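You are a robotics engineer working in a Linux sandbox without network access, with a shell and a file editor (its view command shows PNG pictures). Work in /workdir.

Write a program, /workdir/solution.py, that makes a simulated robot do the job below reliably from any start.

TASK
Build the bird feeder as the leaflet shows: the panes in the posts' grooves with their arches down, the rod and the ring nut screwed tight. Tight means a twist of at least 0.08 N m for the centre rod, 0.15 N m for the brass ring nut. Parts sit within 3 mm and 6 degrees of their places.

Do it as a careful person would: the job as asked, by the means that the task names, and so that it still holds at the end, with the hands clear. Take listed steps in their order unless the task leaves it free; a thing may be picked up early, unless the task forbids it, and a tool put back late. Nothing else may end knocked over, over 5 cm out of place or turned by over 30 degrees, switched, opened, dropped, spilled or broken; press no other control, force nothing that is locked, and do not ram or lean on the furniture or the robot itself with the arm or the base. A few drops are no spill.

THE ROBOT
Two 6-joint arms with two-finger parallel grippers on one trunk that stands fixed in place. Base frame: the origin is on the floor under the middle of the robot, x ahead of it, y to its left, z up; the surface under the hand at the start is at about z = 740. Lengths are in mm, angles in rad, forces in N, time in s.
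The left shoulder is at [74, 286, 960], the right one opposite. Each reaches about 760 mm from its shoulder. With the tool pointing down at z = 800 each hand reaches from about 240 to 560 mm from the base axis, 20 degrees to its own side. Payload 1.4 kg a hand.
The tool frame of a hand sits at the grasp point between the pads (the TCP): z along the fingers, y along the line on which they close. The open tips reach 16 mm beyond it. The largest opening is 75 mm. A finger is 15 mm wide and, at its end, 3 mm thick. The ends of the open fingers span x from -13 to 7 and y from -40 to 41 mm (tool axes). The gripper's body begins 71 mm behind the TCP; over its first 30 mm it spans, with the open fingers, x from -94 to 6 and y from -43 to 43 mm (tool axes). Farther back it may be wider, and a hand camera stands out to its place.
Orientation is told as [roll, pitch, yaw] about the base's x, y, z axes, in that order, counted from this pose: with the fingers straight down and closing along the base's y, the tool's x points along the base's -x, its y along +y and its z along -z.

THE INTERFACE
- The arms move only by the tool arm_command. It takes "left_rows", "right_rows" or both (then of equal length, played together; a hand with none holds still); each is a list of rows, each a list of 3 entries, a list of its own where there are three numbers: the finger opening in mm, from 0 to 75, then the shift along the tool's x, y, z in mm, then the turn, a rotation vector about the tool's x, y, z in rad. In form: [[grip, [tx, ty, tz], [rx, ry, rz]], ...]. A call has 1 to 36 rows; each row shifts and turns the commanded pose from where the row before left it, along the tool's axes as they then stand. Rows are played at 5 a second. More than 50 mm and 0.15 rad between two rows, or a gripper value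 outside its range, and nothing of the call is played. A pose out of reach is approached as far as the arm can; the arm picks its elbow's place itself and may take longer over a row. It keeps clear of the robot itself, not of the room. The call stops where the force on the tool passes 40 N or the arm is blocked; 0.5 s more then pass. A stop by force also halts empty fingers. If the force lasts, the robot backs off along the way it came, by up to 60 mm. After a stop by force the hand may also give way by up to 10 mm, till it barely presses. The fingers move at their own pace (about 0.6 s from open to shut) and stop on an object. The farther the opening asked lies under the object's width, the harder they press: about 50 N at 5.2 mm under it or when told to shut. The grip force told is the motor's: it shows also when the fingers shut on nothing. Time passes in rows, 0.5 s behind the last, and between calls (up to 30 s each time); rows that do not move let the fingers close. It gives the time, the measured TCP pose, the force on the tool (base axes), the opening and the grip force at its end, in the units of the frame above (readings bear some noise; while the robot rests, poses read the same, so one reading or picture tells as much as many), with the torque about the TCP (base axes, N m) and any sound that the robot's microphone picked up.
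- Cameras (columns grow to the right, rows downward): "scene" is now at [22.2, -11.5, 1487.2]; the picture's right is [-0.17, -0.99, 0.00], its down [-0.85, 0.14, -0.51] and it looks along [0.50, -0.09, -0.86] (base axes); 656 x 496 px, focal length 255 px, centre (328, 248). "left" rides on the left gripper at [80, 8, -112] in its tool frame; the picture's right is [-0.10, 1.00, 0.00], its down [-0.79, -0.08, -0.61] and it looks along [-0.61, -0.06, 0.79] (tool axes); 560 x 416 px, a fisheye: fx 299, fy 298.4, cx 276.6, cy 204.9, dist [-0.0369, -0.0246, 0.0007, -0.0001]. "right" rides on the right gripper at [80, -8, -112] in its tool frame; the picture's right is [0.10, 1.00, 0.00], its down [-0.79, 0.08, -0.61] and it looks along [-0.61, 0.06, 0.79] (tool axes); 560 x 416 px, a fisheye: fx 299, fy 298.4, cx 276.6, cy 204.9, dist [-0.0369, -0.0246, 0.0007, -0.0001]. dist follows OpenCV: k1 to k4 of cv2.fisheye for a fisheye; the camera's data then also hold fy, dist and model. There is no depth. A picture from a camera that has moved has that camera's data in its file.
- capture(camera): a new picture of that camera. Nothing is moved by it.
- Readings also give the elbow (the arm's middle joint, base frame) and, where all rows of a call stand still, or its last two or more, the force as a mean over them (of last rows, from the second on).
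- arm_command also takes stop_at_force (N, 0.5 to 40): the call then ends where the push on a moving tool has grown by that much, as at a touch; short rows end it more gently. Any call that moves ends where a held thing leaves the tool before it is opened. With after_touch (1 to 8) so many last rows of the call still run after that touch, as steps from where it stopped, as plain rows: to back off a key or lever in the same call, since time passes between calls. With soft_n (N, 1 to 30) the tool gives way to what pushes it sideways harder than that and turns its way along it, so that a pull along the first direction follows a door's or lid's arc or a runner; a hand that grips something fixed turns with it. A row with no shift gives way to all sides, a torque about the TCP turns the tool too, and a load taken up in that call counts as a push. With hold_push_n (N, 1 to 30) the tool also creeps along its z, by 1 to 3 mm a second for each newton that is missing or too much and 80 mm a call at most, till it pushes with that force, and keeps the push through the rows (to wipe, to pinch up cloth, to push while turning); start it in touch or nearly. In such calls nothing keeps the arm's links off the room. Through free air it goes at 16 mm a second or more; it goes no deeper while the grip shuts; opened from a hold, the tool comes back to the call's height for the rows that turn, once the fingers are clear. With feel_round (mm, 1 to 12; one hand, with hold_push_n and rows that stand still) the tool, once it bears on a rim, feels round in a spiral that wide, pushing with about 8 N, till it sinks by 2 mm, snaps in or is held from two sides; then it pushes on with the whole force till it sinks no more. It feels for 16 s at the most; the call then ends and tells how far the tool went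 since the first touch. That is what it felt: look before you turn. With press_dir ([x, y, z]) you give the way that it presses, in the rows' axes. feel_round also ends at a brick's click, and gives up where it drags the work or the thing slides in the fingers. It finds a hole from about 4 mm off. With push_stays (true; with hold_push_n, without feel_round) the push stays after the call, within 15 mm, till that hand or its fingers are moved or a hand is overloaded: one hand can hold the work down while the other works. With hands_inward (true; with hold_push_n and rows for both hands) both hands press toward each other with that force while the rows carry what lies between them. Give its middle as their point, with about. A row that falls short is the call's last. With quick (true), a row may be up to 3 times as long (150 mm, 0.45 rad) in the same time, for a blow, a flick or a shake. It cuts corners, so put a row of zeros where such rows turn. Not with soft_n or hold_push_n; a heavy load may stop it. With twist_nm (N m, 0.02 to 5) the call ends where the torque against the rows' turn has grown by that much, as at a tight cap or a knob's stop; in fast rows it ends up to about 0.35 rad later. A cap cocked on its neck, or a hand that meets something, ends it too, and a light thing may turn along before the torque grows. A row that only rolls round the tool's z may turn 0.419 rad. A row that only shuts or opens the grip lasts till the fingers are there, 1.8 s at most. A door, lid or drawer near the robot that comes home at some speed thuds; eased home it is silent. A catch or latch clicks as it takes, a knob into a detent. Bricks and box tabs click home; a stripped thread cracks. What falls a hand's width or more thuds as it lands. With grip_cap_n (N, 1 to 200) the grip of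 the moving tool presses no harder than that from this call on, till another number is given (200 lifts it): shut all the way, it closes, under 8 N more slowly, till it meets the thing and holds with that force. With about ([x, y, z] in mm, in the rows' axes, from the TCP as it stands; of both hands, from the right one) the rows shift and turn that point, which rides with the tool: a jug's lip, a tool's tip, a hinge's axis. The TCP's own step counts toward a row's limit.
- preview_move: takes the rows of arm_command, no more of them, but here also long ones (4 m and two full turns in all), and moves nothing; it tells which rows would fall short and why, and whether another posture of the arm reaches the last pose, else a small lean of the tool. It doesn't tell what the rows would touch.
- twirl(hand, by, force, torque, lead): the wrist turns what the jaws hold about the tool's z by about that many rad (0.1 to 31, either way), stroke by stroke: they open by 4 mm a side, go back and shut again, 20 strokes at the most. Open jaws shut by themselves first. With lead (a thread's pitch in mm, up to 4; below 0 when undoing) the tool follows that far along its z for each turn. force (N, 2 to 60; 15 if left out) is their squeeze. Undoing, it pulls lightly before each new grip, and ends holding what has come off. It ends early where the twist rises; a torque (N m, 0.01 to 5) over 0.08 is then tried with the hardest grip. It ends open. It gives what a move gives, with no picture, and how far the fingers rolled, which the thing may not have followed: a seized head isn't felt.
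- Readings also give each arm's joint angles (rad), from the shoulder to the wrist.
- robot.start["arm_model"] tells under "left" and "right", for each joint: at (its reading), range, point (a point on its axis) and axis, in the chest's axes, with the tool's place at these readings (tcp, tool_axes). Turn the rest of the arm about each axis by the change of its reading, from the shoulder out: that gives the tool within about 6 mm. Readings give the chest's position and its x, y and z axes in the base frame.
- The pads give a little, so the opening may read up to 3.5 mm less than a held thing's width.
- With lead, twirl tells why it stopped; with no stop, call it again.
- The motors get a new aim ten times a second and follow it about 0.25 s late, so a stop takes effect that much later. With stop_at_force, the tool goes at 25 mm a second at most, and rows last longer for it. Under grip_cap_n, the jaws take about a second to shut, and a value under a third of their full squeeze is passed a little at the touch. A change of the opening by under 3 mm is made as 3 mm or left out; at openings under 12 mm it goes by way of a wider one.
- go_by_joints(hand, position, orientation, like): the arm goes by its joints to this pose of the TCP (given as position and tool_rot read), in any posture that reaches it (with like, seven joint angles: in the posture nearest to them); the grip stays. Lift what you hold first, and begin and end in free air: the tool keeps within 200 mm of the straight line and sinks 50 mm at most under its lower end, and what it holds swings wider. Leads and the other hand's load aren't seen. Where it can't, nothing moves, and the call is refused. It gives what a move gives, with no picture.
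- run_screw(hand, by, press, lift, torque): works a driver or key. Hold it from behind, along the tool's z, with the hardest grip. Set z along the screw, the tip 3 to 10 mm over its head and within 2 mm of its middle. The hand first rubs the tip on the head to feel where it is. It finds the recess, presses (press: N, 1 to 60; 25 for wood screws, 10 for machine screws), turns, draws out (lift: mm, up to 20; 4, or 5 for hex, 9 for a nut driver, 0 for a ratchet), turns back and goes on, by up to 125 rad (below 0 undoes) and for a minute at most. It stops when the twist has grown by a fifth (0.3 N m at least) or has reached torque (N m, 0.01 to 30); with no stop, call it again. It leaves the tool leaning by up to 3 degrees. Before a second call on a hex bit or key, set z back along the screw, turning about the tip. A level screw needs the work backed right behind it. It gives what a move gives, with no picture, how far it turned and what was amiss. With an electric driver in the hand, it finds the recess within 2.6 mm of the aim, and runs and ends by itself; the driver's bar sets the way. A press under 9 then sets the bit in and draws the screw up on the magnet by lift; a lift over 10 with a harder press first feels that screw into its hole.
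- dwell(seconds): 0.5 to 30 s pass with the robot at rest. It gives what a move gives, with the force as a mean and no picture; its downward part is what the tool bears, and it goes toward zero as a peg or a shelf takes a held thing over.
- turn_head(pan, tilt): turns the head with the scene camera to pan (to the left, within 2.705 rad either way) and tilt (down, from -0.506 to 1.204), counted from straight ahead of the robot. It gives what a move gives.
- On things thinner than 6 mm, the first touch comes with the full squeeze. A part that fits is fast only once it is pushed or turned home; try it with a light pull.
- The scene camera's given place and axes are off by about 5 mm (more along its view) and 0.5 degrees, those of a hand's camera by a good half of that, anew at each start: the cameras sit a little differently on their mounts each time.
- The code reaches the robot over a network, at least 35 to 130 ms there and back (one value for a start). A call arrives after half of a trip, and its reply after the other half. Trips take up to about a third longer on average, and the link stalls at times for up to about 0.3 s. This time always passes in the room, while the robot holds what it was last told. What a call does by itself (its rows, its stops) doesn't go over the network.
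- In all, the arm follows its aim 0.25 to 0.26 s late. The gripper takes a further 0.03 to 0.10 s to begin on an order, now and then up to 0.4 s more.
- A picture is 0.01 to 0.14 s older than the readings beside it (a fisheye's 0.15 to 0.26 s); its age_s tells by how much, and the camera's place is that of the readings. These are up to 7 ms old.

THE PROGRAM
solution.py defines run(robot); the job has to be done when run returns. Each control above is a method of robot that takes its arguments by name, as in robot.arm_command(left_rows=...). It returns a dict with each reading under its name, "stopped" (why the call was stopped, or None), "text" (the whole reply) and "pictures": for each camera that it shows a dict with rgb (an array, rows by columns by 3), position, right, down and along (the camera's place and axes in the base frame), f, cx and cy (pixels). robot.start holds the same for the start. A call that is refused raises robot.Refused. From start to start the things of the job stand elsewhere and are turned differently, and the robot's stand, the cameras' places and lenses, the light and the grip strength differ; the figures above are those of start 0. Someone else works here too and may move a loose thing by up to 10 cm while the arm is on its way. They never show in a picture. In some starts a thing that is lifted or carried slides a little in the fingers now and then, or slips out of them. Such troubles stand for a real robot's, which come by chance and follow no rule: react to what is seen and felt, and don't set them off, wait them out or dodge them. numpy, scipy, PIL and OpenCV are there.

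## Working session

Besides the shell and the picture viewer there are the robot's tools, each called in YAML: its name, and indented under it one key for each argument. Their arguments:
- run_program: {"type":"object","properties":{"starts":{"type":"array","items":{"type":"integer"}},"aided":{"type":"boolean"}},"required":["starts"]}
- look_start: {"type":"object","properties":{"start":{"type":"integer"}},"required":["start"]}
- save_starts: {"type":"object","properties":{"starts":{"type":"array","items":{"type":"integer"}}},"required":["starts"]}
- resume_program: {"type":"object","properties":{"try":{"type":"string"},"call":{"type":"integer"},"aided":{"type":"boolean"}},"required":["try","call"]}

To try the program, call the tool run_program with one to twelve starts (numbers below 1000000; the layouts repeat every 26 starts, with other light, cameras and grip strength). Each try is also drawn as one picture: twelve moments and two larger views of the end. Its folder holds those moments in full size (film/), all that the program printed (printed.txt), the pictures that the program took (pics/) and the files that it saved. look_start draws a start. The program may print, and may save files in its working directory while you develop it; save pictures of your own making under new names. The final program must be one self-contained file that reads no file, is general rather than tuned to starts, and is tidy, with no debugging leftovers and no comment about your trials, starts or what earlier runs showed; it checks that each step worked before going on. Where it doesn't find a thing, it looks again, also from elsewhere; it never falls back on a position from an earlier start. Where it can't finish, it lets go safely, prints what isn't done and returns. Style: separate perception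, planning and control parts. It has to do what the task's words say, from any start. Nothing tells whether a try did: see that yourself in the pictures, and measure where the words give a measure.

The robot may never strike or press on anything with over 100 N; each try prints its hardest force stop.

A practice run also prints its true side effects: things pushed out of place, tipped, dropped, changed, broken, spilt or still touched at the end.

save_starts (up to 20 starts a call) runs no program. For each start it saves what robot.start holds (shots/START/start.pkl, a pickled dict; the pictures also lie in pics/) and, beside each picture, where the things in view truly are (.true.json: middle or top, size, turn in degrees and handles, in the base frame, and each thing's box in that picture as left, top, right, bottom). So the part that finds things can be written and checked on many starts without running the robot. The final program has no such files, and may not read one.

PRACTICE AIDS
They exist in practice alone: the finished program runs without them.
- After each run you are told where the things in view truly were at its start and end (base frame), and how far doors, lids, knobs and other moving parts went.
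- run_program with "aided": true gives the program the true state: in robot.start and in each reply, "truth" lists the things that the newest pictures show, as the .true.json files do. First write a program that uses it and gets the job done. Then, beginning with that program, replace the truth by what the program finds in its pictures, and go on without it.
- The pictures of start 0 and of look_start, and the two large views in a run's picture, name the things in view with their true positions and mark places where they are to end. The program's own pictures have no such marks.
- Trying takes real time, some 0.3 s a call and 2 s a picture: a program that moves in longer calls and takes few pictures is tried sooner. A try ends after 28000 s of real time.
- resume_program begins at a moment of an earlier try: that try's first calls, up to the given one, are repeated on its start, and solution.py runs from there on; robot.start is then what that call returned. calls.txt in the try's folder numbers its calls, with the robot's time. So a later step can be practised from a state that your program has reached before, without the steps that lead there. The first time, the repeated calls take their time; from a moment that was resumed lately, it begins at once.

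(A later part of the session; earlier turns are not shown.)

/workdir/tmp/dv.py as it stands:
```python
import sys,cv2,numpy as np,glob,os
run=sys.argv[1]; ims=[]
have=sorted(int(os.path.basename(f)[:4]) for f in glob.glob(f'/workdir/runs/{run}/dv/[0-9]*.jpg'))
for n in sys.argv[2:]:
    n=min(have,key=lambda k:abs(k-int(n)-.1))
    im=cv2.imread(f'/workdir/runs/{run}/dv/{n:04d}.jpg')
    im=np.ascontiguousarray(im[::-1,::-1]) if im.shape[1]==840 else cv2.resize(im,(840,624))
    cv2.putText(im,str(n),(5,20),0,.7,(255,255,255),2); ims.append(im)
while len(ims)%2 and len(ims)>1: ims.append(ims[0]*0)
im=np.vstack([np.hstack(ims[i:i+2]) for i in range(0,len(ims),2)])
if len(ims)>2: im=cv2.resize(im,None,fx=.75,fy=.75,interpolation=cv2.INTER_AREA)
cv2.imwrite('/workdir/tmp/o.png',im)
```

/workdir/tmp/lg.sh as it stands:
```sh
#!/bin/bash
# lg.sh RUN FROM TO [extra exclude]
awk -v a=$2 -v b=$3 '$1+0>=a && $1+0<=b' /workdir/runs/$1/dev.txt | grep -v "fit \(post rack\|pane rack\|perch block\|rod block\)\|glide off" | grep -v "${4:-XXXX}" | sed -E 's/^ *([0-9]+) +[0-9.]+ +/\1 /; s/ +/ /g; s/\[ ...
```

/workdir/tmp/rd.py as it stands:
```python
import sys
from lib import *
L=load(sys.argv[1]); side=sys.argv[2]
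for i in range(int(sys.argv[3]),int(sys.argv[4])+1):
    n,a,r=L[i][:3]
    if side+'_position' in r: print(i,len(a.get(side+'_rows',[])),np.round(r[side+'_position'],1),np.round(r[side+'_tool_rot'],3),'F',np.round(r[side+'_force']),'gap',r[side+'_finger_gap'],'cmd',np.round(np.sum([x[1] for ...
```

```bash
cd /workdir; cat src/p_job.py; cd tmp; ./lg.sh 035_start35 270 335 "fit base\|fit post"; OMP_NUM_THREADS=1 python3 rd.py 035_start35 right 274 284
```

```text
# ======================================================================================================================
# The job
# ======================================================================================================================

MISHAPS = (Trouble, ValueError, LookupError, ArithmeticError, TypeError, AttributeError)


class Job:
    """Builds the feeder step by step; a step that goes wrong is thought out anew from what is then known."""

    TRIES = 8

    def __init__(self, robot):
        self.hands = Hands(robot)
        self.world, self.driver, self.rng = self.hands.world, self.hands.driver, self.hands.rng
        self.misfits, self.put_off = 0, collections.Counter()

    def insist(self, action, *arguments):
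        for _ in range(self.TRIES - 1):
            try:
                return action(*arguments)
            except MISHAPS as trouble:
                print("Trying again:", trouble)
        return action(*arguments)

    def begin(self):
        """Finds the things, and each arm's errors by looking at the base."""
        world = self.world
        if world.sides is None:
            world.zones = [Node(pose(), None, zone_shape((200, -1000, TABLE), (1400, 1000, 900)), "zone")]
        if not self.hands.search([BASE]):
            raise Trouble("the base is not to be found")
        for arm in world.arms:
            seen = [world.base in marks or rediscover(world, view, world.base)
                    for view, marks in self.hands.look_round(arm, world.base, (280, 240, 170, 170))]
            if sum(seen) < 2:
                raise Trouble("the %s hand's camera doesn't make out the base" % arm.name)
        if missing(world):
            self.hands.search(WANTED)

    def make_sure(self, thing):
        if thing.astray:
            return self.hands.find(thing)
        if self.world.unsure(thing) > 4:
            hold = plan_take(self.world, thing, [], self.rng)
            self.hands.find(thing, hold and hold.arm)
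        if thing.kind is NUT:  # From one side, its two ends look alike.
            self.hands.track_down(thing)

    def empty_hands(self):
        for arm in self.world.arms:
            if arm.held:
                self.hands.put_down(arm, plan_spot(self.world, arm, swept_room(self.world.base.t[None]), self.rng))

    def lift_out(self, thing):
        hold = height_of(thing) > 5 and plan_rough_take(self.world, thing, self.rng)
        if hold:
            self.hands.take(hold, thing)
            self.empty_hands()
            thing.astray = True
        return bool(hold)

    def draw_out(self, thing):
        arm = nearer_arm(self.world, thing.middle())
        cost, start, way = plan_draw(self.world, arm, thing, self.rng)
        if np.isfinite(cost) and not thing.parent:
            self.hands.draw(arm, thing, start, way)
        return thing.astray

    def rake_out(self, thing):
        world, plan = self.world, height_of(thing) > 5 and plan_stick(self.world, thing, self.rng)
        if plan:
            self.make_sure(plan[0])
            plan = plan_stick(world, thing, self.rng)
        if plan:
            stick, hold = plan
            self.hands.take(hold, stick)
            cost, start, way = plan_rake(world, Hold(hold.arm, inv(stick.t), hold.arm.gap), stick, thing, self.rng)
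            if np.isfinite(cost):
                self.hands.draw(hold.arm, thing, start, way)
        return bool(plan)

    def take(self, thing, seats):
        """Takes a thing up, if it can be done so that it can go on to one of some seats; gives the arm.

        One that can't be gripped so where it lies is looked at anew if it may lean on something, and is then moved by
        one means after another: a rough hold, the fingertips, or another part as a rake.
        """
        world, means = self.world, 2 * [self.lift_out, self.draw_out, self.rake_out]
        for count in range(7):
            self.make_sure(thing)
            self.empty_hands()
            hold = plan_take(world, thing, seats, self.rng)
            if hold:
                self.hands.take(hold, thing)
                return hold.arm
            if count == 0 and thing.depth == 0 and still_room(world, [thing]).gaps(thing.shape, thing.world()[None])[0] < 3:
                thing.astray = True
            elif not any(move(thing) for move in means[count // 2:][:3]):
                break
        self.put_off[thing] += 1
        raise Trouble("the %s is out of reach" % thing.name)

    def place_base(self):
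        """Clears the way for the base and slides it to where both arms reach all of it."""
        world = self.world
        site = plan_site(world)
        for _ in range(16):
            error = offset(site, world.base.t)
            if norm(error[:2]) < 6 and abs(error[5]) < 0.07:
                return
            way = plan_slide(world, site)
            things = [arm.held for arm in world.arms if arm.held] or in_the_way(world, way)
            if things:
                arm = world.holder(things[0]) or self.take(things[0], [])
                self.hands.put_down(arm, plan_spot(world, arm, swept_room(way), self.rng))
            else:
                if world.unsure(world.base) > 5:
                    self.hands.find(world.base)
                hold, count = plan_drag(world, way)
                self.hands.drag(hold, way[:count])
                self.hands.find(world.base, hold.arm)
        raise Trouble("the base doesn't get to its place")

    def loose(self, kind):
        """The things of a kind that are still to be built in, in the order to take them.

        One that is held comes first and one that couldn't be got at last; far ones come while others can serve as rakes.
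        """
        world = self.world
        if not any(thing.seat is None for thing in world.of_kind(kind)):
            self.hands.search([kind, *(holder for holder in STOCK if STOCK[holder][0] is kind)])
        things = [thing for thing in world.of_kind(kind) if thing.seat is None]
        if not things:
            raise Trouble("no %s is to be found" % kind.name)
        things.sort(key=lambda thing: (thing.middle()[0] < 690, thing.middle()[0]))
        return sorted(things, key=lambda thing: (not world.holder(thing), self.put_off[thing]))

    def bring(self, thing, wanted):
        """Gets a thing into a hand that can put it into a seat, if it can be one of the wanted; gives its Fitter."""
        world, kind = self.world, thing.kind
        for count in range(6):
            arm = world.holder(thing) or self.take(thing, wanted)
            hold, free, over = Hold(arm, inv(thing.t), arm.gap), world.free_seats(kind), None
            for seats in (wanted, free):
                cost, seat, goal = plan_seating(world, arm, seats)
                if np.isfinite(cost):
                    return Fitter(self.hands, arm, seat, goal)
                over = plan_hand_over(world, thing, hold, seating_options(world, world.other(arm), thing, seats), self.rng)
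                if over:
                    break
            else:
                wishes = relay_options(world, arm, thing, seating_options(world, arm, thing, free))
                over = plan_hand_over(world, thing, hold, wishes, self.rng)
            if not over and (kind is PANE or count % 2):
                over = plan_hand_over(world, thing, hold, self.rng.uniform(0, 1, len(kind.grasps)), self.rng)
            if over:
                self.hands.hand_over(arm, *over[1:])
            elif kind is not PANE:
                with contextlib.suppress(Trouble):
                    self.empty_hands()
        raise Trouble("no way to the seat for the " + thing.name)

    def suspect(self):
        """Has the feeder looked over before the next step."""
        self.world.knocks.append(self.world.base.middle())

    def review(self):
        """Sees whether the parts that only stand or lie in their places are still there; others are loose again."""
        world, due = self.world, self.due()
        kinds = (CUP, PERCH) + (POST, PANE) * (FRAME in due) + (FRAME,) * (ROOF in due)
        for thing in self.hands.inspect([thing for thing in world.of_kind(*kinds) if thing.seat is not None]):
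            found = self.hands.track_down(thing)
            if thing.seat is not None and not (found and world.stays(thing)):
                print("A %s has been knocked out of its place." % thing.name)
                world.unseat(thing)
            if not found:
                world.forget(thing)
        if FRAME in self.due() and FRAME not in due:
            self.review()

    def settle(self):
        """Finds what has gone astray. What fell into a seat may stay there; what fell near the feeder may have hit it."""
        world = self.world
        for thing in [thing for thing in world.things if thing.astray]:
            if world.holder(thing):
                self.empty_hands()
            self.hands.find(thing)
            if thing.seat is not None and not world.stays(thing):
                world.unseat(thing)
            if thing.seat is None and not thing.kind.thread:
                thing.seat = next((seat for seat in world.free_seats(thing.kind) if world.sits(thing, seat)), None)
        if any(norm((knock - world.base.middle())[:2]) < 220 for knock in world.knocks):
            self.review()
        world.knocks.clear()

    def right(self, post):
        """Sets a tipped post upright where it stands; failing that, it has to be built in anew."""
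        print("A post has tipped over.")
        plan = post.misses < 4 and plan_righting(self.world, post)
        post.misses += 1
        self.suspect()
        if plan:
            self.hands.set_upright(post, *plan)
        else:
            self.world.unseat(post)

    def due(self):
        """The kinds that are still to be built in, in the leaflet's order."""
        return [kind for kind in SEATS if self.world.free_seats(kind)]

    def advance(self):
        """Builds the next thing in, or first rights a post or takes a thing away that lies in the way."""
        self.settle()
        for post in self.world.tipped()[:1]:
            return self.right(post)
        for kind in self.due()[:1]:
            things = self.loose(kind)
            strewn = litter(self.world, things[0])
            if len(strewn) > 1 or set(strewn) - set(things):
                self.take(next((thing for thing in strewn if plan_take(self.world, thing, [], self.rng)), strewn[0]), [])
                self.empty_hands()
            else:
                self.install(sorted(things, key=lambda thing: thing not in strewn))
                if kind in (PANE, PERCH) and kind not in self.due():
                    self.suspect()

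    def fit(self, fitter):
        """Lowers a thing into its seat. If that fails, the feeder or the hold on the thing may be amiss."""
        try:
            fitter.approach()
            fitter.lower()
            self.misfits = 0
        except Trouble:
            self.misfits += 1
            fitter.thing.astray |= self.misfits % 3 == 0
            if self.misfits % 2 == 0 or fitter.kind in (PANE, FRAME, ROOF):
                self.suspect()
            fitter.withdraw()
            raise

    def install(self, things):
        """Builds the first of some like things in."""
        world, thing, kind = self.world, things[0], things[0].kind
        seats, screwer = world.free_seats(kind), Screwer(self.hands, thing)
        if not (kind.thread and screwer.on_thread()):
            wanted = [plan_pairing(world, things, seats)] if len(seats) > 1 and not world.holder(thing) else seats
            fitter = self.bring(thing, wanted)
            self.fit(fitter)
            if not kind.thread:
                return fitter.leave()
            screwer.start(fitter.place(fitter.height()))
        screwer.tighten()

    def build(self):
        self.insist(self.begin)
        self.insist(self.place_base)
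        for _ in range(2 * sum(map(len, SEATS.values()))):
            if self.due():
                self.insist(self.advance)
        if self.due():
            raise Trouble("the parts don't stay in their places")

    def clear_hands(self):
        """Puts down what is still held, and takes the hands away from the work."""
        self.empty_hands()
        for arm in self.world.arms:
            self.hands.park(arm)

    def undone(self):
        return ["%d x %s" % (len(self.world.free_seats(kind)), kind.name) for kind in self.due()]


def run(robot):
    job = Job(robot)
    try:
        job.build()
    except MISHAPS as trouble:
        print("Stopped: %s. Not built in: %s." % (trouble, ", ".join(job.undone())))
    else:
        print("The bird feeder is built.")
    try:
        job.insist(job.clear_hands)
    except MISHAPS as trouble:
        print("The hands could not be taken clear:", trouble)
270 -> None h 46.3 err[0.2 0.24][-3 2 -2] bias[-0.3 0.7 0.3]
272 -> None h 46.5 err[0 0.56][-3 2 -1] bias[-0.3 0.7 0.3]
272 descend 0.00
274 -> None h 1.3 err[-0.81 0.07][-3 4 -2] bias[0.3 0.8 0.3]
275 leave
275 let_go right 3.00
276 grip (11.00) right tcp[323.4 45.6 863.8] gap11.0 F 0.0 M 0.01 0.06 spring -0.02
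278 fit pane L n19 sh0.60/0.69 su2 d[-0 -0.9 -0.3][0 -2 -3]
279 fit pane R n13 sh0.68/0.76 su0 d[-0.1 -0.2 0.1][4 0 8]
279 -> None h -0.1 err[0.21 -0.4 ][4 -1 8] bias[0.3 0.8 0.3]
279 CHECKPOINT pane
279 advance
279 install (pane)
279 bring pane ([-0 -45 25])
279 take right[34 0 50]z[-0.7 0 -0.72] pane
280 close_on right[34 0 50]z[-0.7 0 -0.72] pane
280 READY parks right
283 fit pane R n60 sh0.85/0.76 su3 d[-0 1.2 -0 ][-11 -0 -16]
286 grip (0,200.00) right tcp[575.7 -329.1 797.1] gap2.6 F 51.7 M -0.01 -0.66 spring 0.14
286 pull_out right[34 0 50]z[-0.7 0 -0.72] [575.7 -329.1 833.1]
288 let_go right 3.30 14
289 grip (17.30) right tcp[575.8 -328.1 799.3] gap17.4 F 0.0 M -0.43 0.0 spring -0.09
290 TROUBLE the pane is stuck
290 SAY Trying again: the pane is stuck
290 advance
290 find pane
290 track_down pane
294 LIKELY pane 2 shots share 0.85 merit 140 lead 102 [576 -363 794] [0 -0.06 1 ]
300 LIKELY pane 5 shots share 0.90 merit 300 lead 210 [576 -363 793] [-0 -0.05 1 ]
300 install (pane)
300 bring pane ([-0 -45 25])
300 take right[31 0 100]z[-0.56 0 -0.83] pane
300 close_on right[31 0 100]z[-0.56 0 -0.83] pane
302 fit pane R n50 sh0.82/0.75 su16 d[-0.2 2.5 -0 ][-0 -1 -58]
305 grip (0,200.00) right tcp[579.6 -330.7 857.8] gap0.0 F 37.8 M -0.03 0.0 spring -0.03
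305 let_go right 3.00
306 grip (11.00) right tcp[579.5 -331.1 858.2] gap11.0 F 0.1 M 0.0 -0.02 spring -0.01
307 TROUBLE the fingers shut to 0 mm on the pane
307 SAY Trying again: the fingers shut to 0 mm on the pane
307 advance
307 find pane
307 track_down pane
311 LIKELY pane 2 shots share 0.82 merit 104 lead 3 [576 -364 793] [0.01 -0.05 1 ]
317 LIKELY pane 5 shots share 0.84 merit 252 lead 172 [576 -364 793] [-0 -0.05 1 ]
317 install (pane)
317 bring pane ([-0 -45 25])
317 take right[27 0 100]z[-0.56 0 -0.83] pane
317 close_on right[27 0 100]z[-0.56 0 -0.83] pane
319 fit pane R n50 sh0.75/0.68 su19 d[-0.2 2.9 -0.1][2 1 -57]
322 grip (0,200.00) right tcp[575.1 -335.5 845.4] gap2.0 F 52.2 M 0.0 0.02 spring -0.01
322 pull_out right[27 0 100]z[-0.56 0 -0.83] [575.1 -335.5 881.4]
326 fit pane R n72 sh0.83/0.76 su15 d[11.2 -5.9 -3.9][-54 -96 -7]
326 fit pane R n72 sh0.83/0.76 su15 d[11.2 -5.9 -3.9][-54 -96 -7]
326 hand_over right [0.21 0.19 2.04 -0.34 1.48 1.42] left[-18 0 100]z[0.68 0 -0.73]
328 TROUBLE the right arm stopped: stopped in row 5 (right hand): the held thing left the tool; the commanded pose is no
328 SAY Trying again: the right arm stopped: stopped in row 5 (right hand): the held thing left the tool; the commanded 
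328 advance
328 find pane
328 track_down pane
332 LIKELY pane 2 shots share 0.84 merit 155 lead 57 [502 -216 759] [0.01 -1 -0.02]
274 4 [324.5  52.6 872.1] [ 0.061 -0.758 -0.021] F [-1. -1.  0.] gap 2.0 cmd [11.4 -0.9 11.9] 
275 2 [324.6  52.9 871.1] [ 0.063 -0.757 -0.021] F [-0.  0.  2.] gap 2.0 cmd [ 2.  -0.1  1.5] 
276 1 [323.6  52.6 869.1] [ 0.054 -0.756 -0.014] F [-0. -1.  0.] gap 11.0 cmd [0. 0. 0.] 
277 4 [298.6  53.2 895.2] [ 0.058 -0.757 -0.014] F [ 1.  1. -1.] gap 11.0 cmd [ -3.6   3.2 -39. ] 
280 0 [298.7  53.4 895.4] [ 0.058 -0.757 -0.014] F [ 0.  1. -0.] gap 11.0 cmd [0 0 0] 
281 28 [ 212.7 -534.8 1044.3] [ 0.003 -0.242 -0.998] F [ 0. -0. -0.] gap 11.0 cmd [-238.9 -644.5   21.4] 
282 31 [ 579.7 -301.9  816. ] [-0.113  0.733  1.557] F [-4. -3.  1.] gap 15.1 cmd [-445.6   55.2   76. ] 
284 3 [ 581.  -314.7  806.6] [-0.129  0.752  1.527] F [ 3.  1. -1.] gap 15.1 cmd [ 3.6  0.9 16. ] 
```

```bash
cd /workdir; cat src/f_world.py src/h_lost.py
```

```text
class Thing(Node):
    """A part or a holder. It has to be lifted by depth to come free; seat is its place once it is built in.

    One that is astray may lie in any pose; one that is started has been turned onto its thread. misses counts how
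    often the fingers have failed on it.
    """

    def __init__(self, kind, t, parent=None, depth=0.0):
        super().__init__(t, parent, kind.shape, kind.name)
        self.kind, self.depth, self.seat, self.astray, self.started, self.misses = kind, depth, None, False, False, 0

    def middle(self):
        return carry(self.world(), self.shape.middle)


class World:
    """The robot and the things as far as they are known, and how pictures improve on that."""

    SLACK = vec(0.15, 0.15, 0.15, 0.001, 0.001, 0.001)
    PLAY = vec(0.6, 0.6, 0.6, 0.0025, 0.0025, 0.0025)
    SLIP = vec(7, 0.3, 7, 0.02, 0.2, 0.02)
    NUDGE = vec(4, 4, 0.5, 0, 0, 0.03)
    ASTRAY = vec(10, 10, 10, 0.04, 0.04, 0.04)
    TIPPINGS = np.array([pose()] + [turned_by(pose(), 0.23 * quarter[:3, 1], 7.85 * quarter[:3, 0]) for quarter in QUARTERS])

    def __init__(self, start):
        self.estimate, self.things, self.zones, self.sides = Estimate(), [], [], None
        self.refuted, self.knocks = [], []
        self.left, self.right = self.arms = [Arm(name, start) for name in ("left", "right")]
        self.plate = Node(pose(), None, plate_shape(), "plate")
        self.head = Node(camera_pose(start["pictures"]["scene"]))
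        self.head_camera = Node(pose(), self.head)
        self.estimate.doubt(self.head_camera, (5, 5, 8, 0.009, 0.009, 0.009))
        for arm in self.arms:
            self.doubt_links(arm)
            self.estimate.doubt(arm.tool, self.PLAY)
            self.estimate.doubt(arm.camera, (2.2, 2.2, 2.2, 0.004, 0.004, 0.004))
            view = self.view(arm.name, start["pictures"][arm.name])
            for finger in arm.fingers:
                self.measure(view, finger)

    def doubt_links(self, arm, share=1.0):
        for i, (link, axis) in enumerate(zip(arm.links, arm.axes)):
            turns = (0.003 if i else 0.013) + 0.03 * np.abs(axis)
            self.estimate.doubt(link, share * np.r_[(0.5, 0.5, 0.5) if i else (6, 4, 2), turns])

    def read(self, reply):
        for arm in self.arms:
            before = arm.q
            arm.read(reply)
            moved = np.abs(arm.q - before).max()
            if moved > 0.003:
                self.estimate.fade(arm.tool, arm.nominal[6], 0.85 * math.exp(-moved / 0.4), self.PLAY)
            if arm.held and arm.gap < 0.45 * arm.pinch:
                self.lose(arm.held)

    def view(self, name, picture):
        if name == "scene":
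            self.head.t = camera_pose(picture)
            return View(picture, self.head_camera)
        return View(picture, (self.left if name == "left" else self.right).camera)

    def other(self, arm):
        return self.left if arm is self.right else self.right

    def holder(self, thing):
        return next((arm for arm in self.arms if arm.held is thing), None)

    def of_kind(self, *kinds):
        return [thing for thing in self.things if thing.kind in kinds]

    @property
    def base(self):
        return self.of_kind(BASE)[0]

    def lay(self, thing, t, spread, twist):
        """Takes a thing to lie at pose t, give or take a level shift and a turn round the upright."""
        thing.t, thing.parent, thing.depth = t, None, 0.0
        level = pose(thing.shape.middle, t[:3, :3].T)
        self.estimate.doubt(thing, (spread, spread, 0.1, 0.001, 0.001, twist), True, level)
        if t[2, 2] < 0.9:
            self.estimate.doubt(thing, (0.3, 0.3, 0.3, 0.03, 0.01, 0.03), axes=pose(thing.shape.middle))

    def lose(self, thing):
        """Takes a thing to have fallen straight down till it met something."""
        for arm in self.arms:
            arm.held = None if arm.held is thing else arm.held
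        falls = moved_by(thing.world(), np.outer(np.arange(0, thing.middle()[2] - TABLE + 8, 4), -Z))
        gaps = still_room(self, [thing]).gaps_over_table(thing.shape, falls)
        self.lay(thing, falls[np.argmax(gaps < -2)], 40.0, 1.0)
        thing.astray = True
        self.knocks.append(thing.middle())

    def forget(self, thing):
        self.things.remove(thing)
        self.refuted.append((thing.kind, thing.middle()))

    def stand(self, thing, holder, t, depth, lean=0.02):
        """Takes a thing to stand in a holder, with some play; a post stands upright on its shoulder."""
        thing.t, thing.parent, thing.depth = t, holder, depth
        lean, twist = (0.002, 0.06) if thing.kind is POST and holder.kind is BASE else (lean, 0.03)
        self.estimate.doubt(thing, (0.7, 0.7, 0.4, lean, lean, twist), True)

    def grasped(self, hold, thing):
        """Takes in that a hand has shut on a thing: the pads have centred it and turned it square to them."""
        self.estimate.rehang(thing, hold.arm.tool)
        slip = offset(hold.grasp, inv(thing.t)) * (1, 0, 1, 0, 1, 0)
        thing.t = inv(hold.grasp @ step(slip))
        self.estimate.doubt(thing, (1.2, 0.6, 1.2, 0.02, 0.04, 0.03), True, inv(thing.t))
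        hold.arm.held, hold.arm.pinch, thing.started = thing, min(hold.arm.gap, hold.width), False

    def free_seats(self, kind):
        return [seat for seat in SEATS[kind] if not any(thing.seat is seat for thing in self.things)]

    def unseat(self, thing):
        """Takes in that a thing is out of its seat; what it held or has to pass has to be built in anew, too."""
        seat, thing.seat = thing.seat, None
        for other in self.of_kind(*{POST: (PANE, FRAME), PANE: (FRAME,)}.get(thing.kind, ())):
            if other.seat is not None and norm((other.seat - seat)[:2, 3]) < 70:
                other.seat = None

    def misfit(self, thing, seat):
        """How far the middle of a thing is from where it belongs in a seat, and how far it leans."""
        t = inv(seat) @ relative(thing, self.base)
        return carry(t, thing.shape.middle) - thing.shape.middle, angle_between(t[:3, 2], Z)

    def sits(self, thing, seat):
        way, lean = self.misfit(thing, seat)
        return norm(way) < 2.7 and lean < 0.09 and thing.kind.apart(self.base.world() @ seat, thing.world())[1] < 0.3

    def stays(self, thing):
        """Whether a thing that was built in sits in its seat or, if it is a post, at least stands in its hole."""
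        t = inv(thing.seat) @ relative(thing, self.base)
        return self.sits(thing, thing.seat) or (thing.kind is POST and norm(t[:3, 3]) < 5 and 0.9 < t[2, 2] < 0.99)

    def tipped(self):
        """The posts that lean in their holes."""
        return [post for post in self.of_kind(POST) if post.seat is not None and self.misfit(post, post.seat)[1] > 0.12]

    def unsure(self, node, reference=None):
        """How far a node may be from where it is thought to be."""
        return math.sqrt(np.linalg.eigvalsh(self.estimate.spread(node, reference)[:3, :3])[-1])

    def solids(self):
        return self.things + [self.plate] + self.left.body + self.right.body

    def blinds(self):
        """All that may hide a thing from a camera."""
        return [node for node in self.solids() if node.name != "camera"]

    def try_fit(self, view, thing, extra=0.0, start=None):
        """Fits a thing in a view, within what is known of it and an extra covariance: gives a Sighting.

        With start, a pose at which it already lies on its edges, there is no wide search.
        """
        others = self.blinds()
        before = self.estimate.spread(thing, view.node) + np.diag(self.SLACK ** 2) + extra
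        belief = Belief(thing, before)
        reach, twist = pixel_doubt(view, thing, before)
        if start is not None:
            thing.t, reach = start, 0
        elif reach > 4:
            turns = np.linspace(-twist, twist, 2 * int(twist / 0.03) + 1) if twist > 0.03 else (0.0,)
            slide_into_place(view, thing, belief, others, min(round(reach), 36), turns)
        trace = fit(view, thing, belief, others, (7, 5, 3, 2) if reach > 8 else (4, 3, 2))
        shares, t, change = (trace.share(), trace.fair_share()), thing.t, offset(belief.mean, thing.t)
        thing.t = belief.mean
        return Sighting(len(trace.points), *shares, change @ belief.weight @ change, reach, t,
                        (thing, view.node, before, change, belief.covariance))

    def rival(self, view, thing, poses):
        """Which of some other poses of a thing suits a view best: by how much better than its own, and as fitted."""
        t, sightings = thing.t, []
        for each in [t, *poses]:
            thing.t = each
            sightings.append(self.try_fit(view, thing, np.diag(self.SLACK ** 2) * 20, each))
        thing.t = t
        best = max(sightings[1:], key=worth)
        return (worth(best) - worth(sightings[0])) * (best.share > 0.5), best.t

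    def measure(self, view, thing, least=0.5, wider=None, axes=None, start=None):
        """Improves the estimate by a thing's edges in a view; tells whether the thing was seen.

        With wider, a spread along and round its axes or those of a pose in its frame, it may have moved unnoticed.
        """
        seen = self.try_fit(view, thing, start=start)
        if wider is not None and seen.count > 20 and (seen.fair < 0.65 or seen.surprise > 20):
            root = (np.eye(6) if axes is None else adjoint(axes)) * wider
            moved = self.try_fit(view, thing, root @ root.T)
            better = moved.fair > seen.fair + (-0.03 if seen.surprise > 20 else 0.2)
            if better and moved.count >= 25 and moved.share > max(least, 0.5) and moved.surprise < 30:
                self.estimate.doubt(thing, wider, axes=axes)
                seen = moved
        if seen.share < least or seen.surprise > 40:
            return False
        self.estimate.learn(*seen.result)
        return True

    def measure_held(self, view, thing):
        """Measures a thing that may have turned in the fingers, or slid down between them."""
        if self.try_fit(view, thing).fair < 0.72:
            down = unit(thing.parent.world()[2, :3] * (-1, 0, -1))
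            gain, t = self.rival(view, thing, moved_by(thing.t, np.outer(range(3, 22, 3), down)))
            if gain > (16 if thing.kind is ROD else 12):
                thing.t = t
                self.estimate.doubt(thing, 0.3 * self.SLIP, axes=inv(t))
        return self.measure(view, thing, 0.4, self.SLIP, inv(thing.t))

    def check_posts(self, view):
        """Takes in if a view shows that a post has tipped over its shoulder's edge, as far as its hole lets it."""
        for post in self.of_kind(POST):
            if post.seat is not None and post.parent is self.base and self.try_fit(view, post).share < 0.55:
                gain, t = self.rival(view, post, post.seat @ self.TIPPINGS)
                if gain > 45:
                    self.stand(post, self.base, t, TENON)
                    self.estimate.doubt(post, (0, 0, 0, 0.02, 0.02, 0))

    def take_bearings(self, view, arm):
        """Corrects an arm's errors by the firm things that its camera shows; gives those."""
        marks = self.of_kind(BASE)
        if marks and not self.measure(view, marks[0], wider=self.NUDGE):
            seen = self.try_fit(view, marks[0], np.diag(self.ASTRAY ** 2))
            if seen.count > 150 and seen.share > 0.75:
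                self.doubt_links(arm, 0.5)
                self.estimate.doubt(marks[0], self.NUDGE)
            if seen.count <= 150 or seen.share <= 0.75 or not self.measure(view, marks[0]):
                marks = []
        marks += [thing for thing in self.of_kind(FRAME, ROOF) if thing.seat is not None and self.measure(view, thing, 0.6)]
        for holder in sorted(self.of_kind(PERCH_BLOCK, *STOCK), key=lambda thing: -len(thing.shape.edges)):
            seen = self.try_fit(view, holder)
            plain = seen.share > 0.6 if seen.reach < 8 else seen.share > 0.8 and (seen.count > 90 or marks)
            if plain and seen.surprise < 25:
                self.estimate.learn(*seen.result)
                marks.append(holder)
        return marks


Sighting = collections.namedtuple("Sighting", "count share fair surprise reach t result")


def worth(sighting):
    """How much a fit speaks for a pose, counted in edge points."""
    return 50 * sighting.fair + sighting.share * (sighting.count + 6) - sighting.count / 2


def pixel_doubt(view, thing, covariance):
    """How far, in pixels, a thing may show from where it is expected, and how far turned."""
    t, middle = thing.world(), thing.shape.middle
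    sight = carry(inv(t), view.eye()) - middle
    moves = adjoint(pose(-middle))
    covariance = moves @ covariance @ moves.T
    across = np.eye(3) - np.outer(unit(sight), unit(sight))
    slide = math.sqrt(np.linalg.eigvalsh(across @ covariance[:3, :3] @ across)[-1])
    twist = math.sqrt(unit(sight) @ covariance[3:, 3:] @ unit(sight))
    return 3 * slide * view.focal[0] / norm(sight), min(3 * twist, 0.3)


# ======================================================================================================================
# Perception: finding a thing in any pose, from several views
# ======================================================================================================================

class Shot(Patches):
    """A view kept as it was taken, with the spots of a thing's colour that nothing known accounts for.

    Shiny things take on other colours; their spots are those that look like neither the tables nor wood.
    """

    CELL, FAR, UNSEEN = 2, 10.0, 0.3
    ON_WOOD = {**COLOURS, "red": (-43, -5, 0.33, 9, -9, 9), "copper": (-53, -10, 0.55, 9, -9, 9),
               "brass": (-105, -66, 0.5, 9, -9, 9)}
    BACKGROUND = {"table": (-236, -195, 0.13, 0.39, -9, 9), "wood": (-82, -25, 0.17, 9, -9, 9),
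                  "shade": (-270, 90, 0, 0.39, -9, -1.2)}
    UNLIKE = {"red": ("wood", "glass", "green"), "copper": ("wood", "glass", "green"), "brass": ("wood", "glass", "green"),
              "yellow": ("wood", "glass", "green"), "wood": ("glass", "green")}

    def __init__(self, world, view, thing):
        pixels = np.stack(np.meshgrid(*(np.arange(0, n, self.CELL) for n in view.size)), -1)
        super().__init__(world, view, view.on_level(pixels, TABLE))
        colour, x, y = thing.shape.colour, self.points[..., 0], self.points[..., 1]
        others = [(other, min(world.unsure(other, view.node), 6)) for other in world.things if other is not thing]
        alike = [pair for pair in others if pair[0].shape.colour not in self.UNLIKE.get(colour, ["wood"])]
        self.hide([(zone, 0) for zone in world.zones] + alike)
        self.seen &= (y > world.sides[0] - VERGE) & (y < world.sides[1] - 8) & (x > 0) & (x < 850)
        if colour in ("steel", "blue"):
            grey = np.clip(100 * self.light + 128, 0, 255).astype(np.uint8)
            verge = (y < world.sides[0] + 15) & (cv2.absdiff(grey, cv2.medianBlur(grey, 35)) < 15)
            mask = self.seen & ~np.any([verge] + [self.mask(name, self.BACKGROUND) for name in self.BACKGROUND], 0)
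            mask = cv2.morphologyEx(mask.view(np.uint8), cv2.MORPH_OPEN, disc(1))
        else:
            mask = self.mask(colour, self.ON_WOOD)
        self.hide([pair for pair in others if pair not in alike and pair[0].shape.colour != "wood"])
        self.spots = pixels[mask > 0].astype(float)
        self.misses = self.CELL * np.minimum(cv2.distanceTransform(1 - mask, cv2.DIST_L2, 3), self.FAR / self.CELL)
        self.misses[~self.seen] *= self.UNSEEN
        self.view = copy.copy(view)
        self.view.node = Node(view.node.world())
        self.blinds = [Node(node.world(), None, node.shape) for node in world.blinds() if node is not thing]

    def miss(self, pixels):
        """How far some places in the picture are from the spots; what is out of sight counts for less."""
        column, row = np.moveaxis(np.clip(pixels + 1, 0, self.view.size - 1).astype(int) // self.CELL, -1, 0)
        return self.misses[row, column]


class Silhouettes:
    """Finds the poses of a kind of thing whose silhouettes best cover the spots of several shots, and nothing else."""

    def __init__(self, shots, kind, rng):
        self.shots, self.kind, self.rng, self.samples, clouds = shots, kind, rng, [], []
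        self.beads, self.spacing = spread_out(kind.shape.beads[:, :3], 80)
        for shot in shots:
            spots = rng.permutation(shot.spots)[:400]
            points = shot.view.on_level(spots[:, None], TABLE + np.arange(2, TIP + 50, 4)[:, None])
            costs = sum(other.miss(other.view.project(points)) for other in shots) + rng.uniform(0, 1, points.shape[:2])
            weights = np.exp(-costs.min(1) / 4) * len(shot.spots) / max(len(spots), 1)
            clouds.append(np.c_[points[np.arange(len(spots)), costs.argmin(1)], weights])
            self.samples.append((spots[self.draw(weights, 50)] if len(spots) else np.zeros((1, 2)), weights.sum()))
        self.cloud = np.vstack(clouds)

    def draw(self, weights, count):
        return self.rng.choice(len(weights), count, p=weights / weights.sum())

    def costs(self, poses):
        points = self.beads @ poses[:, :3, :3].transpose(0, 2, 1) + poses[:, None, :3, 3]
        costs, most = np.maximum(TABLE - points[..., 2].min(1) - 1, 0), max(amount for _, amount in self.samples)
        for shot, (spots, amount) in zip(self.shots, self.samples):
            pixels, spots = shot.view.project(points).astype(np.float32), spots.astype(np.float32)
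            squares = ((pixels ** 2).sum(2, keepdims=True) - 2 * pixels @ spots.T).min(1) + (spots ** 2).sum(1)
            slack = 0.7 * self.spacing * shot.view.focal[0] / np.linalg.norm(points.mean(1) - shot.eye, axis=1)
            bare = np.clip(np.sqrt(np.abs(squares)) - slack[:, None], 0, Shot.FAR).mean(1)
            costs += shot.miss(pixels).mean(1) + bare * amount / (amount + 0.2 * most + 1e-9)
        return costs

    def guesses(self, count):
        """Poses round the clusters of the cloud: a half turned anyhow, the others upright or at rest."""
        shape, points, weights = self.kind.shape, self.cloud[:, :3], self.cloud[:, 3]
        middles = points[self.draw(weights, count)]
        for share in (1.0, 0.5):
            near = (cdist(middles, points) < 1.2 * shape.radius) * weights + 1e-12
            middles += (near @ points / near.sum(1, keepdims=True) - middles) * (self.rng.random((count, 1)) < share)
        poses = self.rng.choice(spins(72), count) @ self.rng.choice(self.kind.stances, count)
        poses[::2, :3, :3] = Rotation.from_quat(self.rng.normal(size=(len(poses[::2]), 4))).as_matrix()
        poses[:, :3, 3] = middles - poses[:, :3, :3] @ self.beads.mean(0)
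        return poses

    def best(self):
        """The best poses that differ, by trying ever smaller changes on ever fewer."""
        if not len(self.cloud):
            return []
        middle, poses = self.beads.mean(0), self.guesses(3000)
        levers = np.sqrt((cross((self.beads - middle)[:, None], np.eye(3)) ** 2).sum(2).mean(0))
        costs = self.costs(poses)
        for count, size in zip(np.geomspace(80, 8, 24).astype(int), np.geomspace(6, 0.6, 24)):
            poses = poses[self.distinct(poses, costs, count, 4 + size)]
            changes = self.rng.normal(0, size, (len(poses), 1000 // count, 6))
            changes *= self.rng.random(changes.shape) < 0.6
            changes[:, 0] = 0
            trials = moved_by(turned_by(poses[:, None], changes[..., 3:] / levers, middle), changes[..., :3])
            costs = self.costs(trials.reshape(-1, 4, 4)).reshape(trials.shape[:2])
            poses, costs = trials[np.arange(len(poses)), costs.argmin(1)], costs.min(1)
        return [poses[i] for i in self.distinct(poses, costs, 4, 3) if costs[i] < costs.min() + 4]

    def distinct(self, poses, costs, count, apart):
        """The cheapest of some poses, without those that fill the same space as a cheaper one."""
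        chosen, filled = [], []
        for i in np.argsort(costs):
            points = carry(poses[i], self.beads)
            if all(cdist(points[:12], other).min(1).max() > apart + 0.5 * self.spacing for other in filled):
                chosen.append(i)
                filled.append(points)
            if len(chosen) == count:
                break
        return chosen


def spread_out(points, count):
    """So many of some points that lie far apart, the farthest first, and how far apart the last ones are."""
    chosen, gaps = [], np.linalg.norm(points - points.mean(0), axis=1)
    while len(chosen) < count and gaps.max() > 0:
        chosen.append(points[gaps.argmax()])
        spacing, gaps = gaps.max(), np.minimum(gaps if len(chosen) > 1 else np.inf, cdist(points, chosen[-1:])[:, 0])
    return np.array(chosen), spacing


def fit_in_shots(shots, shape, t):
    """Fits a shape to the edges in several shots: how much they speak for it, the share of its edges seen, the pose."""
    double = Node(t, None, shape)
    weight = np.diag(vec(3, 3, 3, *[min(5 / shape.radius, 0.2)] * 2, 0.15) ** -2.0)
    for reach in (9, 6, 4, 3, 2):
        traces = [Trace(shot.view, double, shot.blinds + [double]) for shot in shots]
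        for trace in traces:
            trace.search(reach)
        adjust(traces, Belief(double, np.linalg.inv(weight)), max(reach, 1.3), 3)
    hits, count = sum(trace.hits().sum() for trace in traces), sum(len(trace.points) for trace in traces)
    return hits - count / 2 + 50 * sum(trace.fair_share() for trace in traces), hits / (count + 20), double.t


def likely_poses(world, shots, thing, rng):
    """The poses that suit several shots best and in which a thing rests on something: [(merit, share seen, pose)].

    The frame and the washer are the same either way up.
    """
    kind, room = thing.kind, still_room(world, [thing])
    places = [holder.world() @ t for t, holder in niches(world, thing, 300)]

    def trial(start):
        reverse = kind in (FRAME, WASHER) and start[2, 2] < 0
        merit, share, t = fit_in_shots(shots, kind.shape, start @ kind.twins[1] if reverse else start)
        housed = any(np.less(kind.apart(place, t), (12, 0.3)).all() for place in places)
        gap = 0 if housed else room.gaps_over_table(kind.shape, t[None])[0]
        return merit - 5 * outlines.costs(t[None])[0] - 8 * max(abs(gap + 2) - 4, 0) + 3 * t[2, 2], share, t

    outlines = Silhouettes(shots, kind, rng)
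    trials = [trial(start) for t in outlines.best() for start in (t, kind.settled(t))]
    trials += [trial(t) for t in [thing.world()] + places]
    best = max(trials, key=first)
    if best[1] > 0.25:
        trials += [trial(best[2] @ twin) for twin in kind.twins]
    return sorted(trials, key=first, reverse=True)


def take_to_lie(world, thing, t):
    """Takes a thing to be at a pose that was found for it: in a niche, at rest on the table, or lying anyhow."""
    kind, room, level = thing.kind, still_room(world, [thing]), thing.kind.settled(t)
    thing.t, thing.parent, thing.astray = t, None, False
    for place, holder in niches(world, thing, 10):
        if np.less(kind.apart(holder.world() @ place, t), (3, 0.1)).all():
            return put(world, thing, place, holder, 0)
    level = shift(0, 0, TABLE) @ kind.resting(level)
    if np.less(kind.apart(level, t), (4, 0.1)).all():
        world.lay(thing, level, 1.5, 0.02)
    else:
        world.estimate.doubt(thing, (1.5, 1.5, 1.5, 0.02, 0.02, 0.03), True, pose(kind.shape.middle))
    rises = np.arange(0, 45, 4)
    thing.depth = rises[np.argmax(np.minimum(room.gaps(kind.shape, moved_by(thing.t, np.outer(rises, Z))), 3))]


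def recover(world, shots, thing, rng):
    """Takes a thing to be where several shots show it, if they do; gives the lead of that pose over others, or None."""
    trials = likely_poses(world, shots, thing, rng)
    if trials[0][1] < 0.38 or trials[0][0] < -30:
        return None
    merit, _, t = trials[0]
    take_to_lie(world, thing, t)
    return merit - max([other for other, _, each in trials if np.greater(thing.kind.apart(t, each), (6, 0.3)).any()],
                       default=0)
```

```bash
cd /workdir; cat src/g_find.py; cd tmp; python3 dv.py 035_start35 302 319
```

```text
# ======================================================================================================================
# Perception: finding things by colour and silhouette
# ======================================================================================================================

# For each colour: the range of hue (degrees), of saturation, and of brightness against the table's.
COLOURS = {"red": (-47, -10, 0.27, 9, -9, 9), "copper": (-52, -20, 0.35, 9, -9, 9), "wood": (-71, -47, 0.22, 9, -9, 9),
           "yellow": (-100, -70, 0.5, 9, -9, 9), "brass": (-105, -66, 0.25, 9, -9, 9),
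           "green": (-178, -120, 0.17, 9, -9, 0.1), "glass": (-195, -110, 0.12, 9, 0.08, 9),
           "blue": (-240, -205, 0.36, 9, -9, 0), "table": (-245, -195, 0.13, 0.33, -0.8, 0.3),
           "steel": (-270, 90, 0, 0.11, -0.6, 9), "paper": (-270, 90, 0, 0.14, 0.15, 9)}

VERGE = 125.0  # So much of the table that adjoins on the right is bare; a part that is dropped may come to lie there.


class Patches:
    """What a view shows towards a grid of points, past the robot: which of them are in sight, and their colours."""

    def __init__(self, world, view, points):
        self.points, self.eye, pixels = points, view.eye(), view.project(points)
        self.seen = view.inside(pixels, 2)
        self.hide([(node, 15.0 * (node.name == "arm")) for node in world.blinds() if node not in world.things])
        r, g, b = np.moveaxis(np.log(view.sample(pixels) + 8), -1, 0)
        tones, usual = np.stack([r - g, b - g, g], -1), vec(-0.17, 0.13, 5.0)
        table = self.seen & (np.abs(tones - usual) < (0.13, 0.11, 0.4)).all(-1)
        if table.sum() > 0.1 * self.seen.sum() + 50:
            tones += usual - np.median(tones[table], 0)
        self.hue = (np.degrees(np.arctan2(tones[..., 1], tones[..., 0])) + 270) % 360 - 270
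        self.saturation, self.light = np.hypot(tones[..., 0], tones[..., 1]), tones[..., 2] - usual[2]

    def hide(self, blinds):
        """Takes out of sight what lies behind some nodes, each given with a margin."""
        coarse = self.points[::3, ::3]
        hidden = np.zeros(coarse.shape[:2], np.uint8)
        for node, margin in blinds:
            back = inv(node.world())
            eye, points = carry(back, self.eye), carry(back, coarse.reshape(-1, 3))
            if in_front(node.shape, eye, points):
                hidden |= node.shape.hides(eye, points, max(margin, 0.5 + 0.012 * norm(eye))).reshape(hidden.shape)
        hidden = cv2.dilate(np.kron(hidden, np.ones((3, 3), np.uint8)), np.ones((3, 3), np.uint8))
        self.seen &= hidden[:self.seen.shape[0], :self.seen.shape[1]] == 0

    def mask(self, colour, ranges=COLOURS):
        mask = self.seen.copy()
        for values, (low, high) in zip((self.hue, self.saturation, self.light), np.reshape(ranges[colour], (3, 2))):
            mask &= (values >= low) & (values <= high)
        return mask.astype(np.uint8)


class Ground(Patches):
    """A view laid out on the table's plane, in square cells."""

    def __init__(self, world, view, low, high, cell):
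        self.low, self.cell = np.asarray(low, float), cell
        x, y = np.meshgrid(np.arange(low[0], high[0], cell), np.arange(low[1], high[1], cell))
        super().__init__(world, view, np.stack([x, y, np.full_like(x, TABLE)], -1))

    def _outlines(self, shape, t):
        """The convex outlines, in cells, that a shape's solids cover."""
        outlines = []
        for _, corners, _ in shape.solids:
            sight = carry(t, corners) - self.eye
            cast = self.eye[:2] + sight[:, :2] * (TABLE - self.eye[2]) / np.minimum(sight[:, 2:], -20)
            outlines.append(cv2.convexHull(((cast - self.low) / self.cell).astype(np.float32))[:, 0])
        return outlines

    @staticmethod
    def _paint(outlines, origin, size):
        image = np.zeros(size[::-1], np.uint8)
        for outline in outlines:
            cv2.fillConvexPoly(image, np.rint(8 * (outline - origin)).astype(np.int32), 1, cv2.LINE_8, 3)
        return image

    def cover(self, node, margin=3.0):
        """Takes the cells out of sight that a known thing covers; on wood, what has a vivid colour still shows."""
        covered = self._paint(self._outlines(node.shape, node.world()), 0, self.seen.shape[::-1])
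        covered = cv2.dilate(covered, disc(margin / self.cell)) > 0
        if node.shape.colour == "wood":
            covered &= (self.mask("green") | self.mask("blue")) == 0
        self.seen &= ~covered

    def match(self, mask, shape, t, reach):
        """The best overlap of a shape's silhouette with a mask, within reach of pose t: (score, pose)."""
        outlines = self._outlines(shape, t)
        ring = max(2, round(5 / self.cell))
        origin = np.floor(np.vstack(outlines).min(0)).astype(int) - ring
        size = np.ceil(np.vstack(outlines).max(0)).astype(int) + ring + 1 - origin
        if size.max() > 400:
            return 0.0, t
        inner = self._paint(outlines, origin, tuple(size))
        border = cv2.dilate(inner, disc(ring)) - inner
        reach = np.ceil(np.divide(reach, self.cell)).astype(int) * np.ones(2, int)
        move = np.c_[np.eye(2), reach - origin]
        colour, seen = (cv2.warpAffine(image, move, tuple(size + 2 * reach), flags=cv2.INTER_NEAREST)
                        for image in (mask, self.seen.view(np.uint8)))
        hit, spill, shown = (cv2.matchTemplate(image, kernel, cv2.TM_CCORR)
                             for image, kernel in ((colour, inner), (colour, border), (seen, inner)))
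        score = hit / (0.6 * shown + 0.4 * inner.sum() + spill)
        row, column = np.unravel_index(score.argmax(), score.shape)
        return float(score.max()), shift(*(vec(column, row) - reach) * self.cell, 0) @ t

    def locate(self, shape, rests):
        """The poses at which a shape best explains the patches of its colour: [(score, pose)], the best first.

        Each rest is a pose of the shape over the table's origin, and the turn after which it looks the same.
        """
        mask = self.mask(shape.colour)
        count, labels, boxes, _ = cv2.connectedComponentsWithStats(cv2.dilate(mask, disc(6 / self.cell)))
        least = 0.15 * ConvexHull(carry(rests[0][0], shape.solids[0][1])[:, :2]).volume / self.cell ** 2
        found = []
        for label in np.flatnonzero(np.bincount(labels[mask > 0], minlength=count) > max(least, 6)):
            middle = np.r_[self.low + (boxes[label, :2] + boxes[label, 2:4] / 2) * self.cell, TABLE]
            reach = boxes[label, 2:4] * self.cell / 2
            for rest, period in rests:
                height = carry(rest, shape.middle)[2]
                spot = middle + (self.eye - middle) * height / (self.eye[2] - TABLE) - carry(rest, shape.middle)
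                pivot = spot + carry(rest, shape.middle)
                yaws = np.arange(0, period, 0.2) if period else [0]
                score, t = max((self.match(mask, shape, spun(pose(spot) @ rest, pivot, yaw), reach) for yaw in yaws),
                               key=first)
                for yaws in ((-0.07, 0, 0.07), (-0.025, 0, 0.025)):
                    score, t = max((self.match(mask, shape, spun(t, carry(t, shape.middle), yaw), 12)
                                    for yaw in (yaws if period else [0])), key=first)
                found.append((score * (1 if rest is rests[0][0] else 0.85), t))
        return sorted(found, key=first, reverse=True)

    def table_sides(self):
        """Between which values of y the table lies."""
        band = (self.points[0, :, 0] > 200) & (self.points[0, :, 0] < 650)
        share = self.mask("table")[:, band].sum(1) / (self.seen[:, band].sum(1) + 10)
        on = np.flatnonzero(cv2.blur(share[:, None], (1, 5))[:, 0] > 0.3)
        return self.points[on[[0, -1]], 0, 1] if len(on) else self.points[[0, -1], 0, 1]

    def leaflet(self, sides):
        """The ends of the lower edge of the sheet that stands on the table, if there is one."""
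        x, y = self.points[..., 0], self.points[..., 1]
        paper = self.mask("paper") & (x > 450) & (x < 900) & (y > sides[0] + 20) & (y < sides[1] - 20)
        paper = cv2.morphologyEx(paper, cv2.MORPH_CLOSE, disc(10 / self.cell))
        paper = cv2.morphologyEx(paper, cv2.MORPH_OPEN, disc(10 / self.cell))
        _, labels, boxes, _ = cv2.connectedComponentsWithStats(paper)
        if len(boxes) < 2 or boxes[1:, 4].max() * self.cell ** 2 < 8000:
            return None
        sheet = self.points[labels == 1 + boxes[1:, 4].argmax()]
        foot = sheet[sheet[:, 0] < sheet[:, 0].min() + 60]
        return foot[:, 0].min(), foot[:, 1].min(), foot[:, 1].max()


def disc(radius):
    return cv2.getStructuringElement(cv2.MORPH_ELLIPSE, (2 * round(radius) + 1,) * 2)


def first(pair):
    return pair[0]


def mark_bounds(world, ground):
    """Notes the table's sides, and as zones to keep out of: the neighbouring tables and the leaflet."""
    world.sides = ground.table_sides()
    boxes = [((300, world.sides[0] - VERGE, TABLE), (1200, -1500, 950)),
             ((300, world.sides[1] + 30, TABLE), (1200, 1500, 950))]
    leaflet = ground.leaflet(world.sides)
    if leaflet:
        boxes.append(((leaflet[0] - 5, leaflet[1] - 10, TABLE), (leaflet[0] + 200, leaflet[2] + 10, 1060)))
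    world.zones = [Node(pose(), None, zone_shape(*box), "zone") for box in boxes]


def unexplained(world, view, middle, reach, cell, sought=None):
    """The part of the table round a point that a view shows, without what is known to be there."""
    low, high = np.maximum(middle[:2] - reach, (150, -900)), np.minimum(middle[:2] + reach, (900, 1000))
    ground = Ground(world, view, low, high, cell)
    if world.sides is None:
        mark_bounds(world, ground)
    x, y = ground.points[..., 0], ground.points[..., 1]
    ground.seen &= (y > world.sides[0] - VERGE + 15) & (y < world.sides[1] - 8)
    for zone in world.zones[2:]:
        ground.seen &= (x < zone.shape.low[0] + 5) | (y < zone.shape.low[1])
    for thing in world.things:
        if sought is None or not thing.hangs_on(sought):
            ground.cover(thing, 6)
    return ground


def candidates(world, ground, kind):
    """Where a thing of some kind may be, by its silhouette: [(score, pose, holder or None)], the best first."""
    if kind in (POST_RACK, PANE_RACK):
        part, _, places = STOCK[kind]
        found = [(score, t, None) for score, t in ground.locate(joined_shape(part.shape, places), [(pose(), PI)])]
    else:
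        found = [(score, t, None) for score, t in ground.locate(kind.shape, kind.rests)]
    if kind is PERCH:
        for block, slot in itertools.product(world.of_kind(PERCH_BLOCK), PERCH_SLOTS):
            found.append((ground.match(ground.mask("green"), kind.shape, block.world() @ slot, 8)[0] + 0.1, slot, block))

    def refutals(t, holder):
        middle = carry(Node(t, holder).world(), kind.shape.middle)
        return sum(other is kind and norm(middle - where) < 25 for other, where in world.refuted)

    found = [(score - 0.25 * refutals(t, holder), t, holder) for score, t, holder in found]
    return sorted((each for each in found if each[0] > 0.3), key=first, reverse=True)


def niches(world, thing, reach):
    """The free places near a thing, in holders or on the base, that are made for its kind: [(pose, holder)]."""
    places = [(seat, world.base) for seat in SEATS.get(thing.kind, ()) if world.of_kind(BASE)]
    places += [(t, holder) for holder in world.of_kind(*STOCK) if STOCK[holder.kind][0] is thing.kind
               for t in STOCK[holder.kind][2]]
    taken = [other.world()[:3, 3] for other in world.of_kind(thing.kind) if other is not thing]
    return [(t, holder) for t, holder in places for at in [(holder.world() @ t)[:3, 3]]
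            if norm((at - thing.middle())[:2]) < reach and all(norm(at - other) > 15 for other in taken)]


def put(world, thing, t, holder, spread):
    """Takes a thing to be at a candidate's place."""
    if holder:
        world.stand(thing, holder, t, STOCK[holder.kind][1] if holder.kind in STOCK else thing.kind.entry)
    else:
        world.lay(thing, t, spread, 0.01 + 4 / max(thing.shape.radius, 20))


WANTED = {POST_RACK: 1, PANE_RACK: 1, BASE: 1, PERCH_BLOCK: 1, FRAME: 1, ROD_BLOCK: 1, ROOF: 1, CONE: 1, PERCH: 4,
          CUP: 2, WASHER: 1, NUT: 1, ROD: 1, POST: 4, PANE: 4}


def missing(world):
    """The kinds of which too few are known; what comes in a holder counts only once that is known."""
    awaited = [STOCK[holder][0] for holder in STOCK if not world.of_kind(holder)]
    return [kind for kind, count in WANTED.items() if len(world.of_kind(kind)) < count and kind not in awaited]


def survey(world, view, middle, reach, cell):
    """Adds the missing things that a view shows round a point."""
    ground = unexplained(world, view, middle, reach, cell)
    for kind in missing(world):
        while kind in missing(world):
            found = candidates(world, ground, kind)
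            if not found:
                break
            _, t, holder = found[0]
            if kind in STOCK:
                t = flat(*t[:3, 3], wrap(yaw_of(t), 2 * PI / kind.folds))
            added = [Thing(kind, t)]
            put(world, added[0], t, holder, 4 * cell)
            added[0].astray = kind in SEATS and any(kind is other for other, _ in world.refuted)
            if kind in STOCK:
                part, depth, places = STOCK[kind]
                for place in places:
                    added.append(Thing(part, place))
                    world.stand(added[-1], added[0], place, depth)
            world.things += added
            if kind.shape.radius > 70:
                world.measure(view, added[0])
            for thing in added:
                ground.cover(thing, 8)


def rediscover(world, view, thing):
    """Looks for a thing round where it was thought to be; tells whether it was found, and takes in where."""
    was, trials = thing.middle(), []
    ground = unexplained(world, view, was, 130 + thing.shape.radius, 1.5 + thing.shape.radius / 150, thing)
    others = [node for node in world.blinds() if not node.hangs_on(thing)]
    for score, t, holder in candidates(world, ground, thing.kind)[:4] + [(0.6, *niche) for niche in niches(world, thing, 90)]:
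        t = min(t @ thing.kind.spins, key=lambda each: norm(offset(thing.t, each)[3:]))
        double = Node(t, holder, thing.shape)
        belief = Belief(double, np.diag(vec(4, 4, 4, 0.05, 0.05, 0.05) ** 2))
        share = fit(view, double, belief, others + [double], (7, 5, 3, 2)).share()
        if share > 0.45:
            trials.append((score + share - norm(carry(double.world(), thing.shape.middle) - was) / 500, t, double))
    if not trials:
        return False
    _, t, double = max(trials, key=first)
    if thing.parent is double.parent and world.try_fit(view, thing, start=double.t).surprise < 12:
        if world.measure(view, thing, 0.45, start=double.t):
            return True
    put(world, thing, t, double.parent, 20.0)
    return world.measure(view, thing, 0.45, start=double.t)
```

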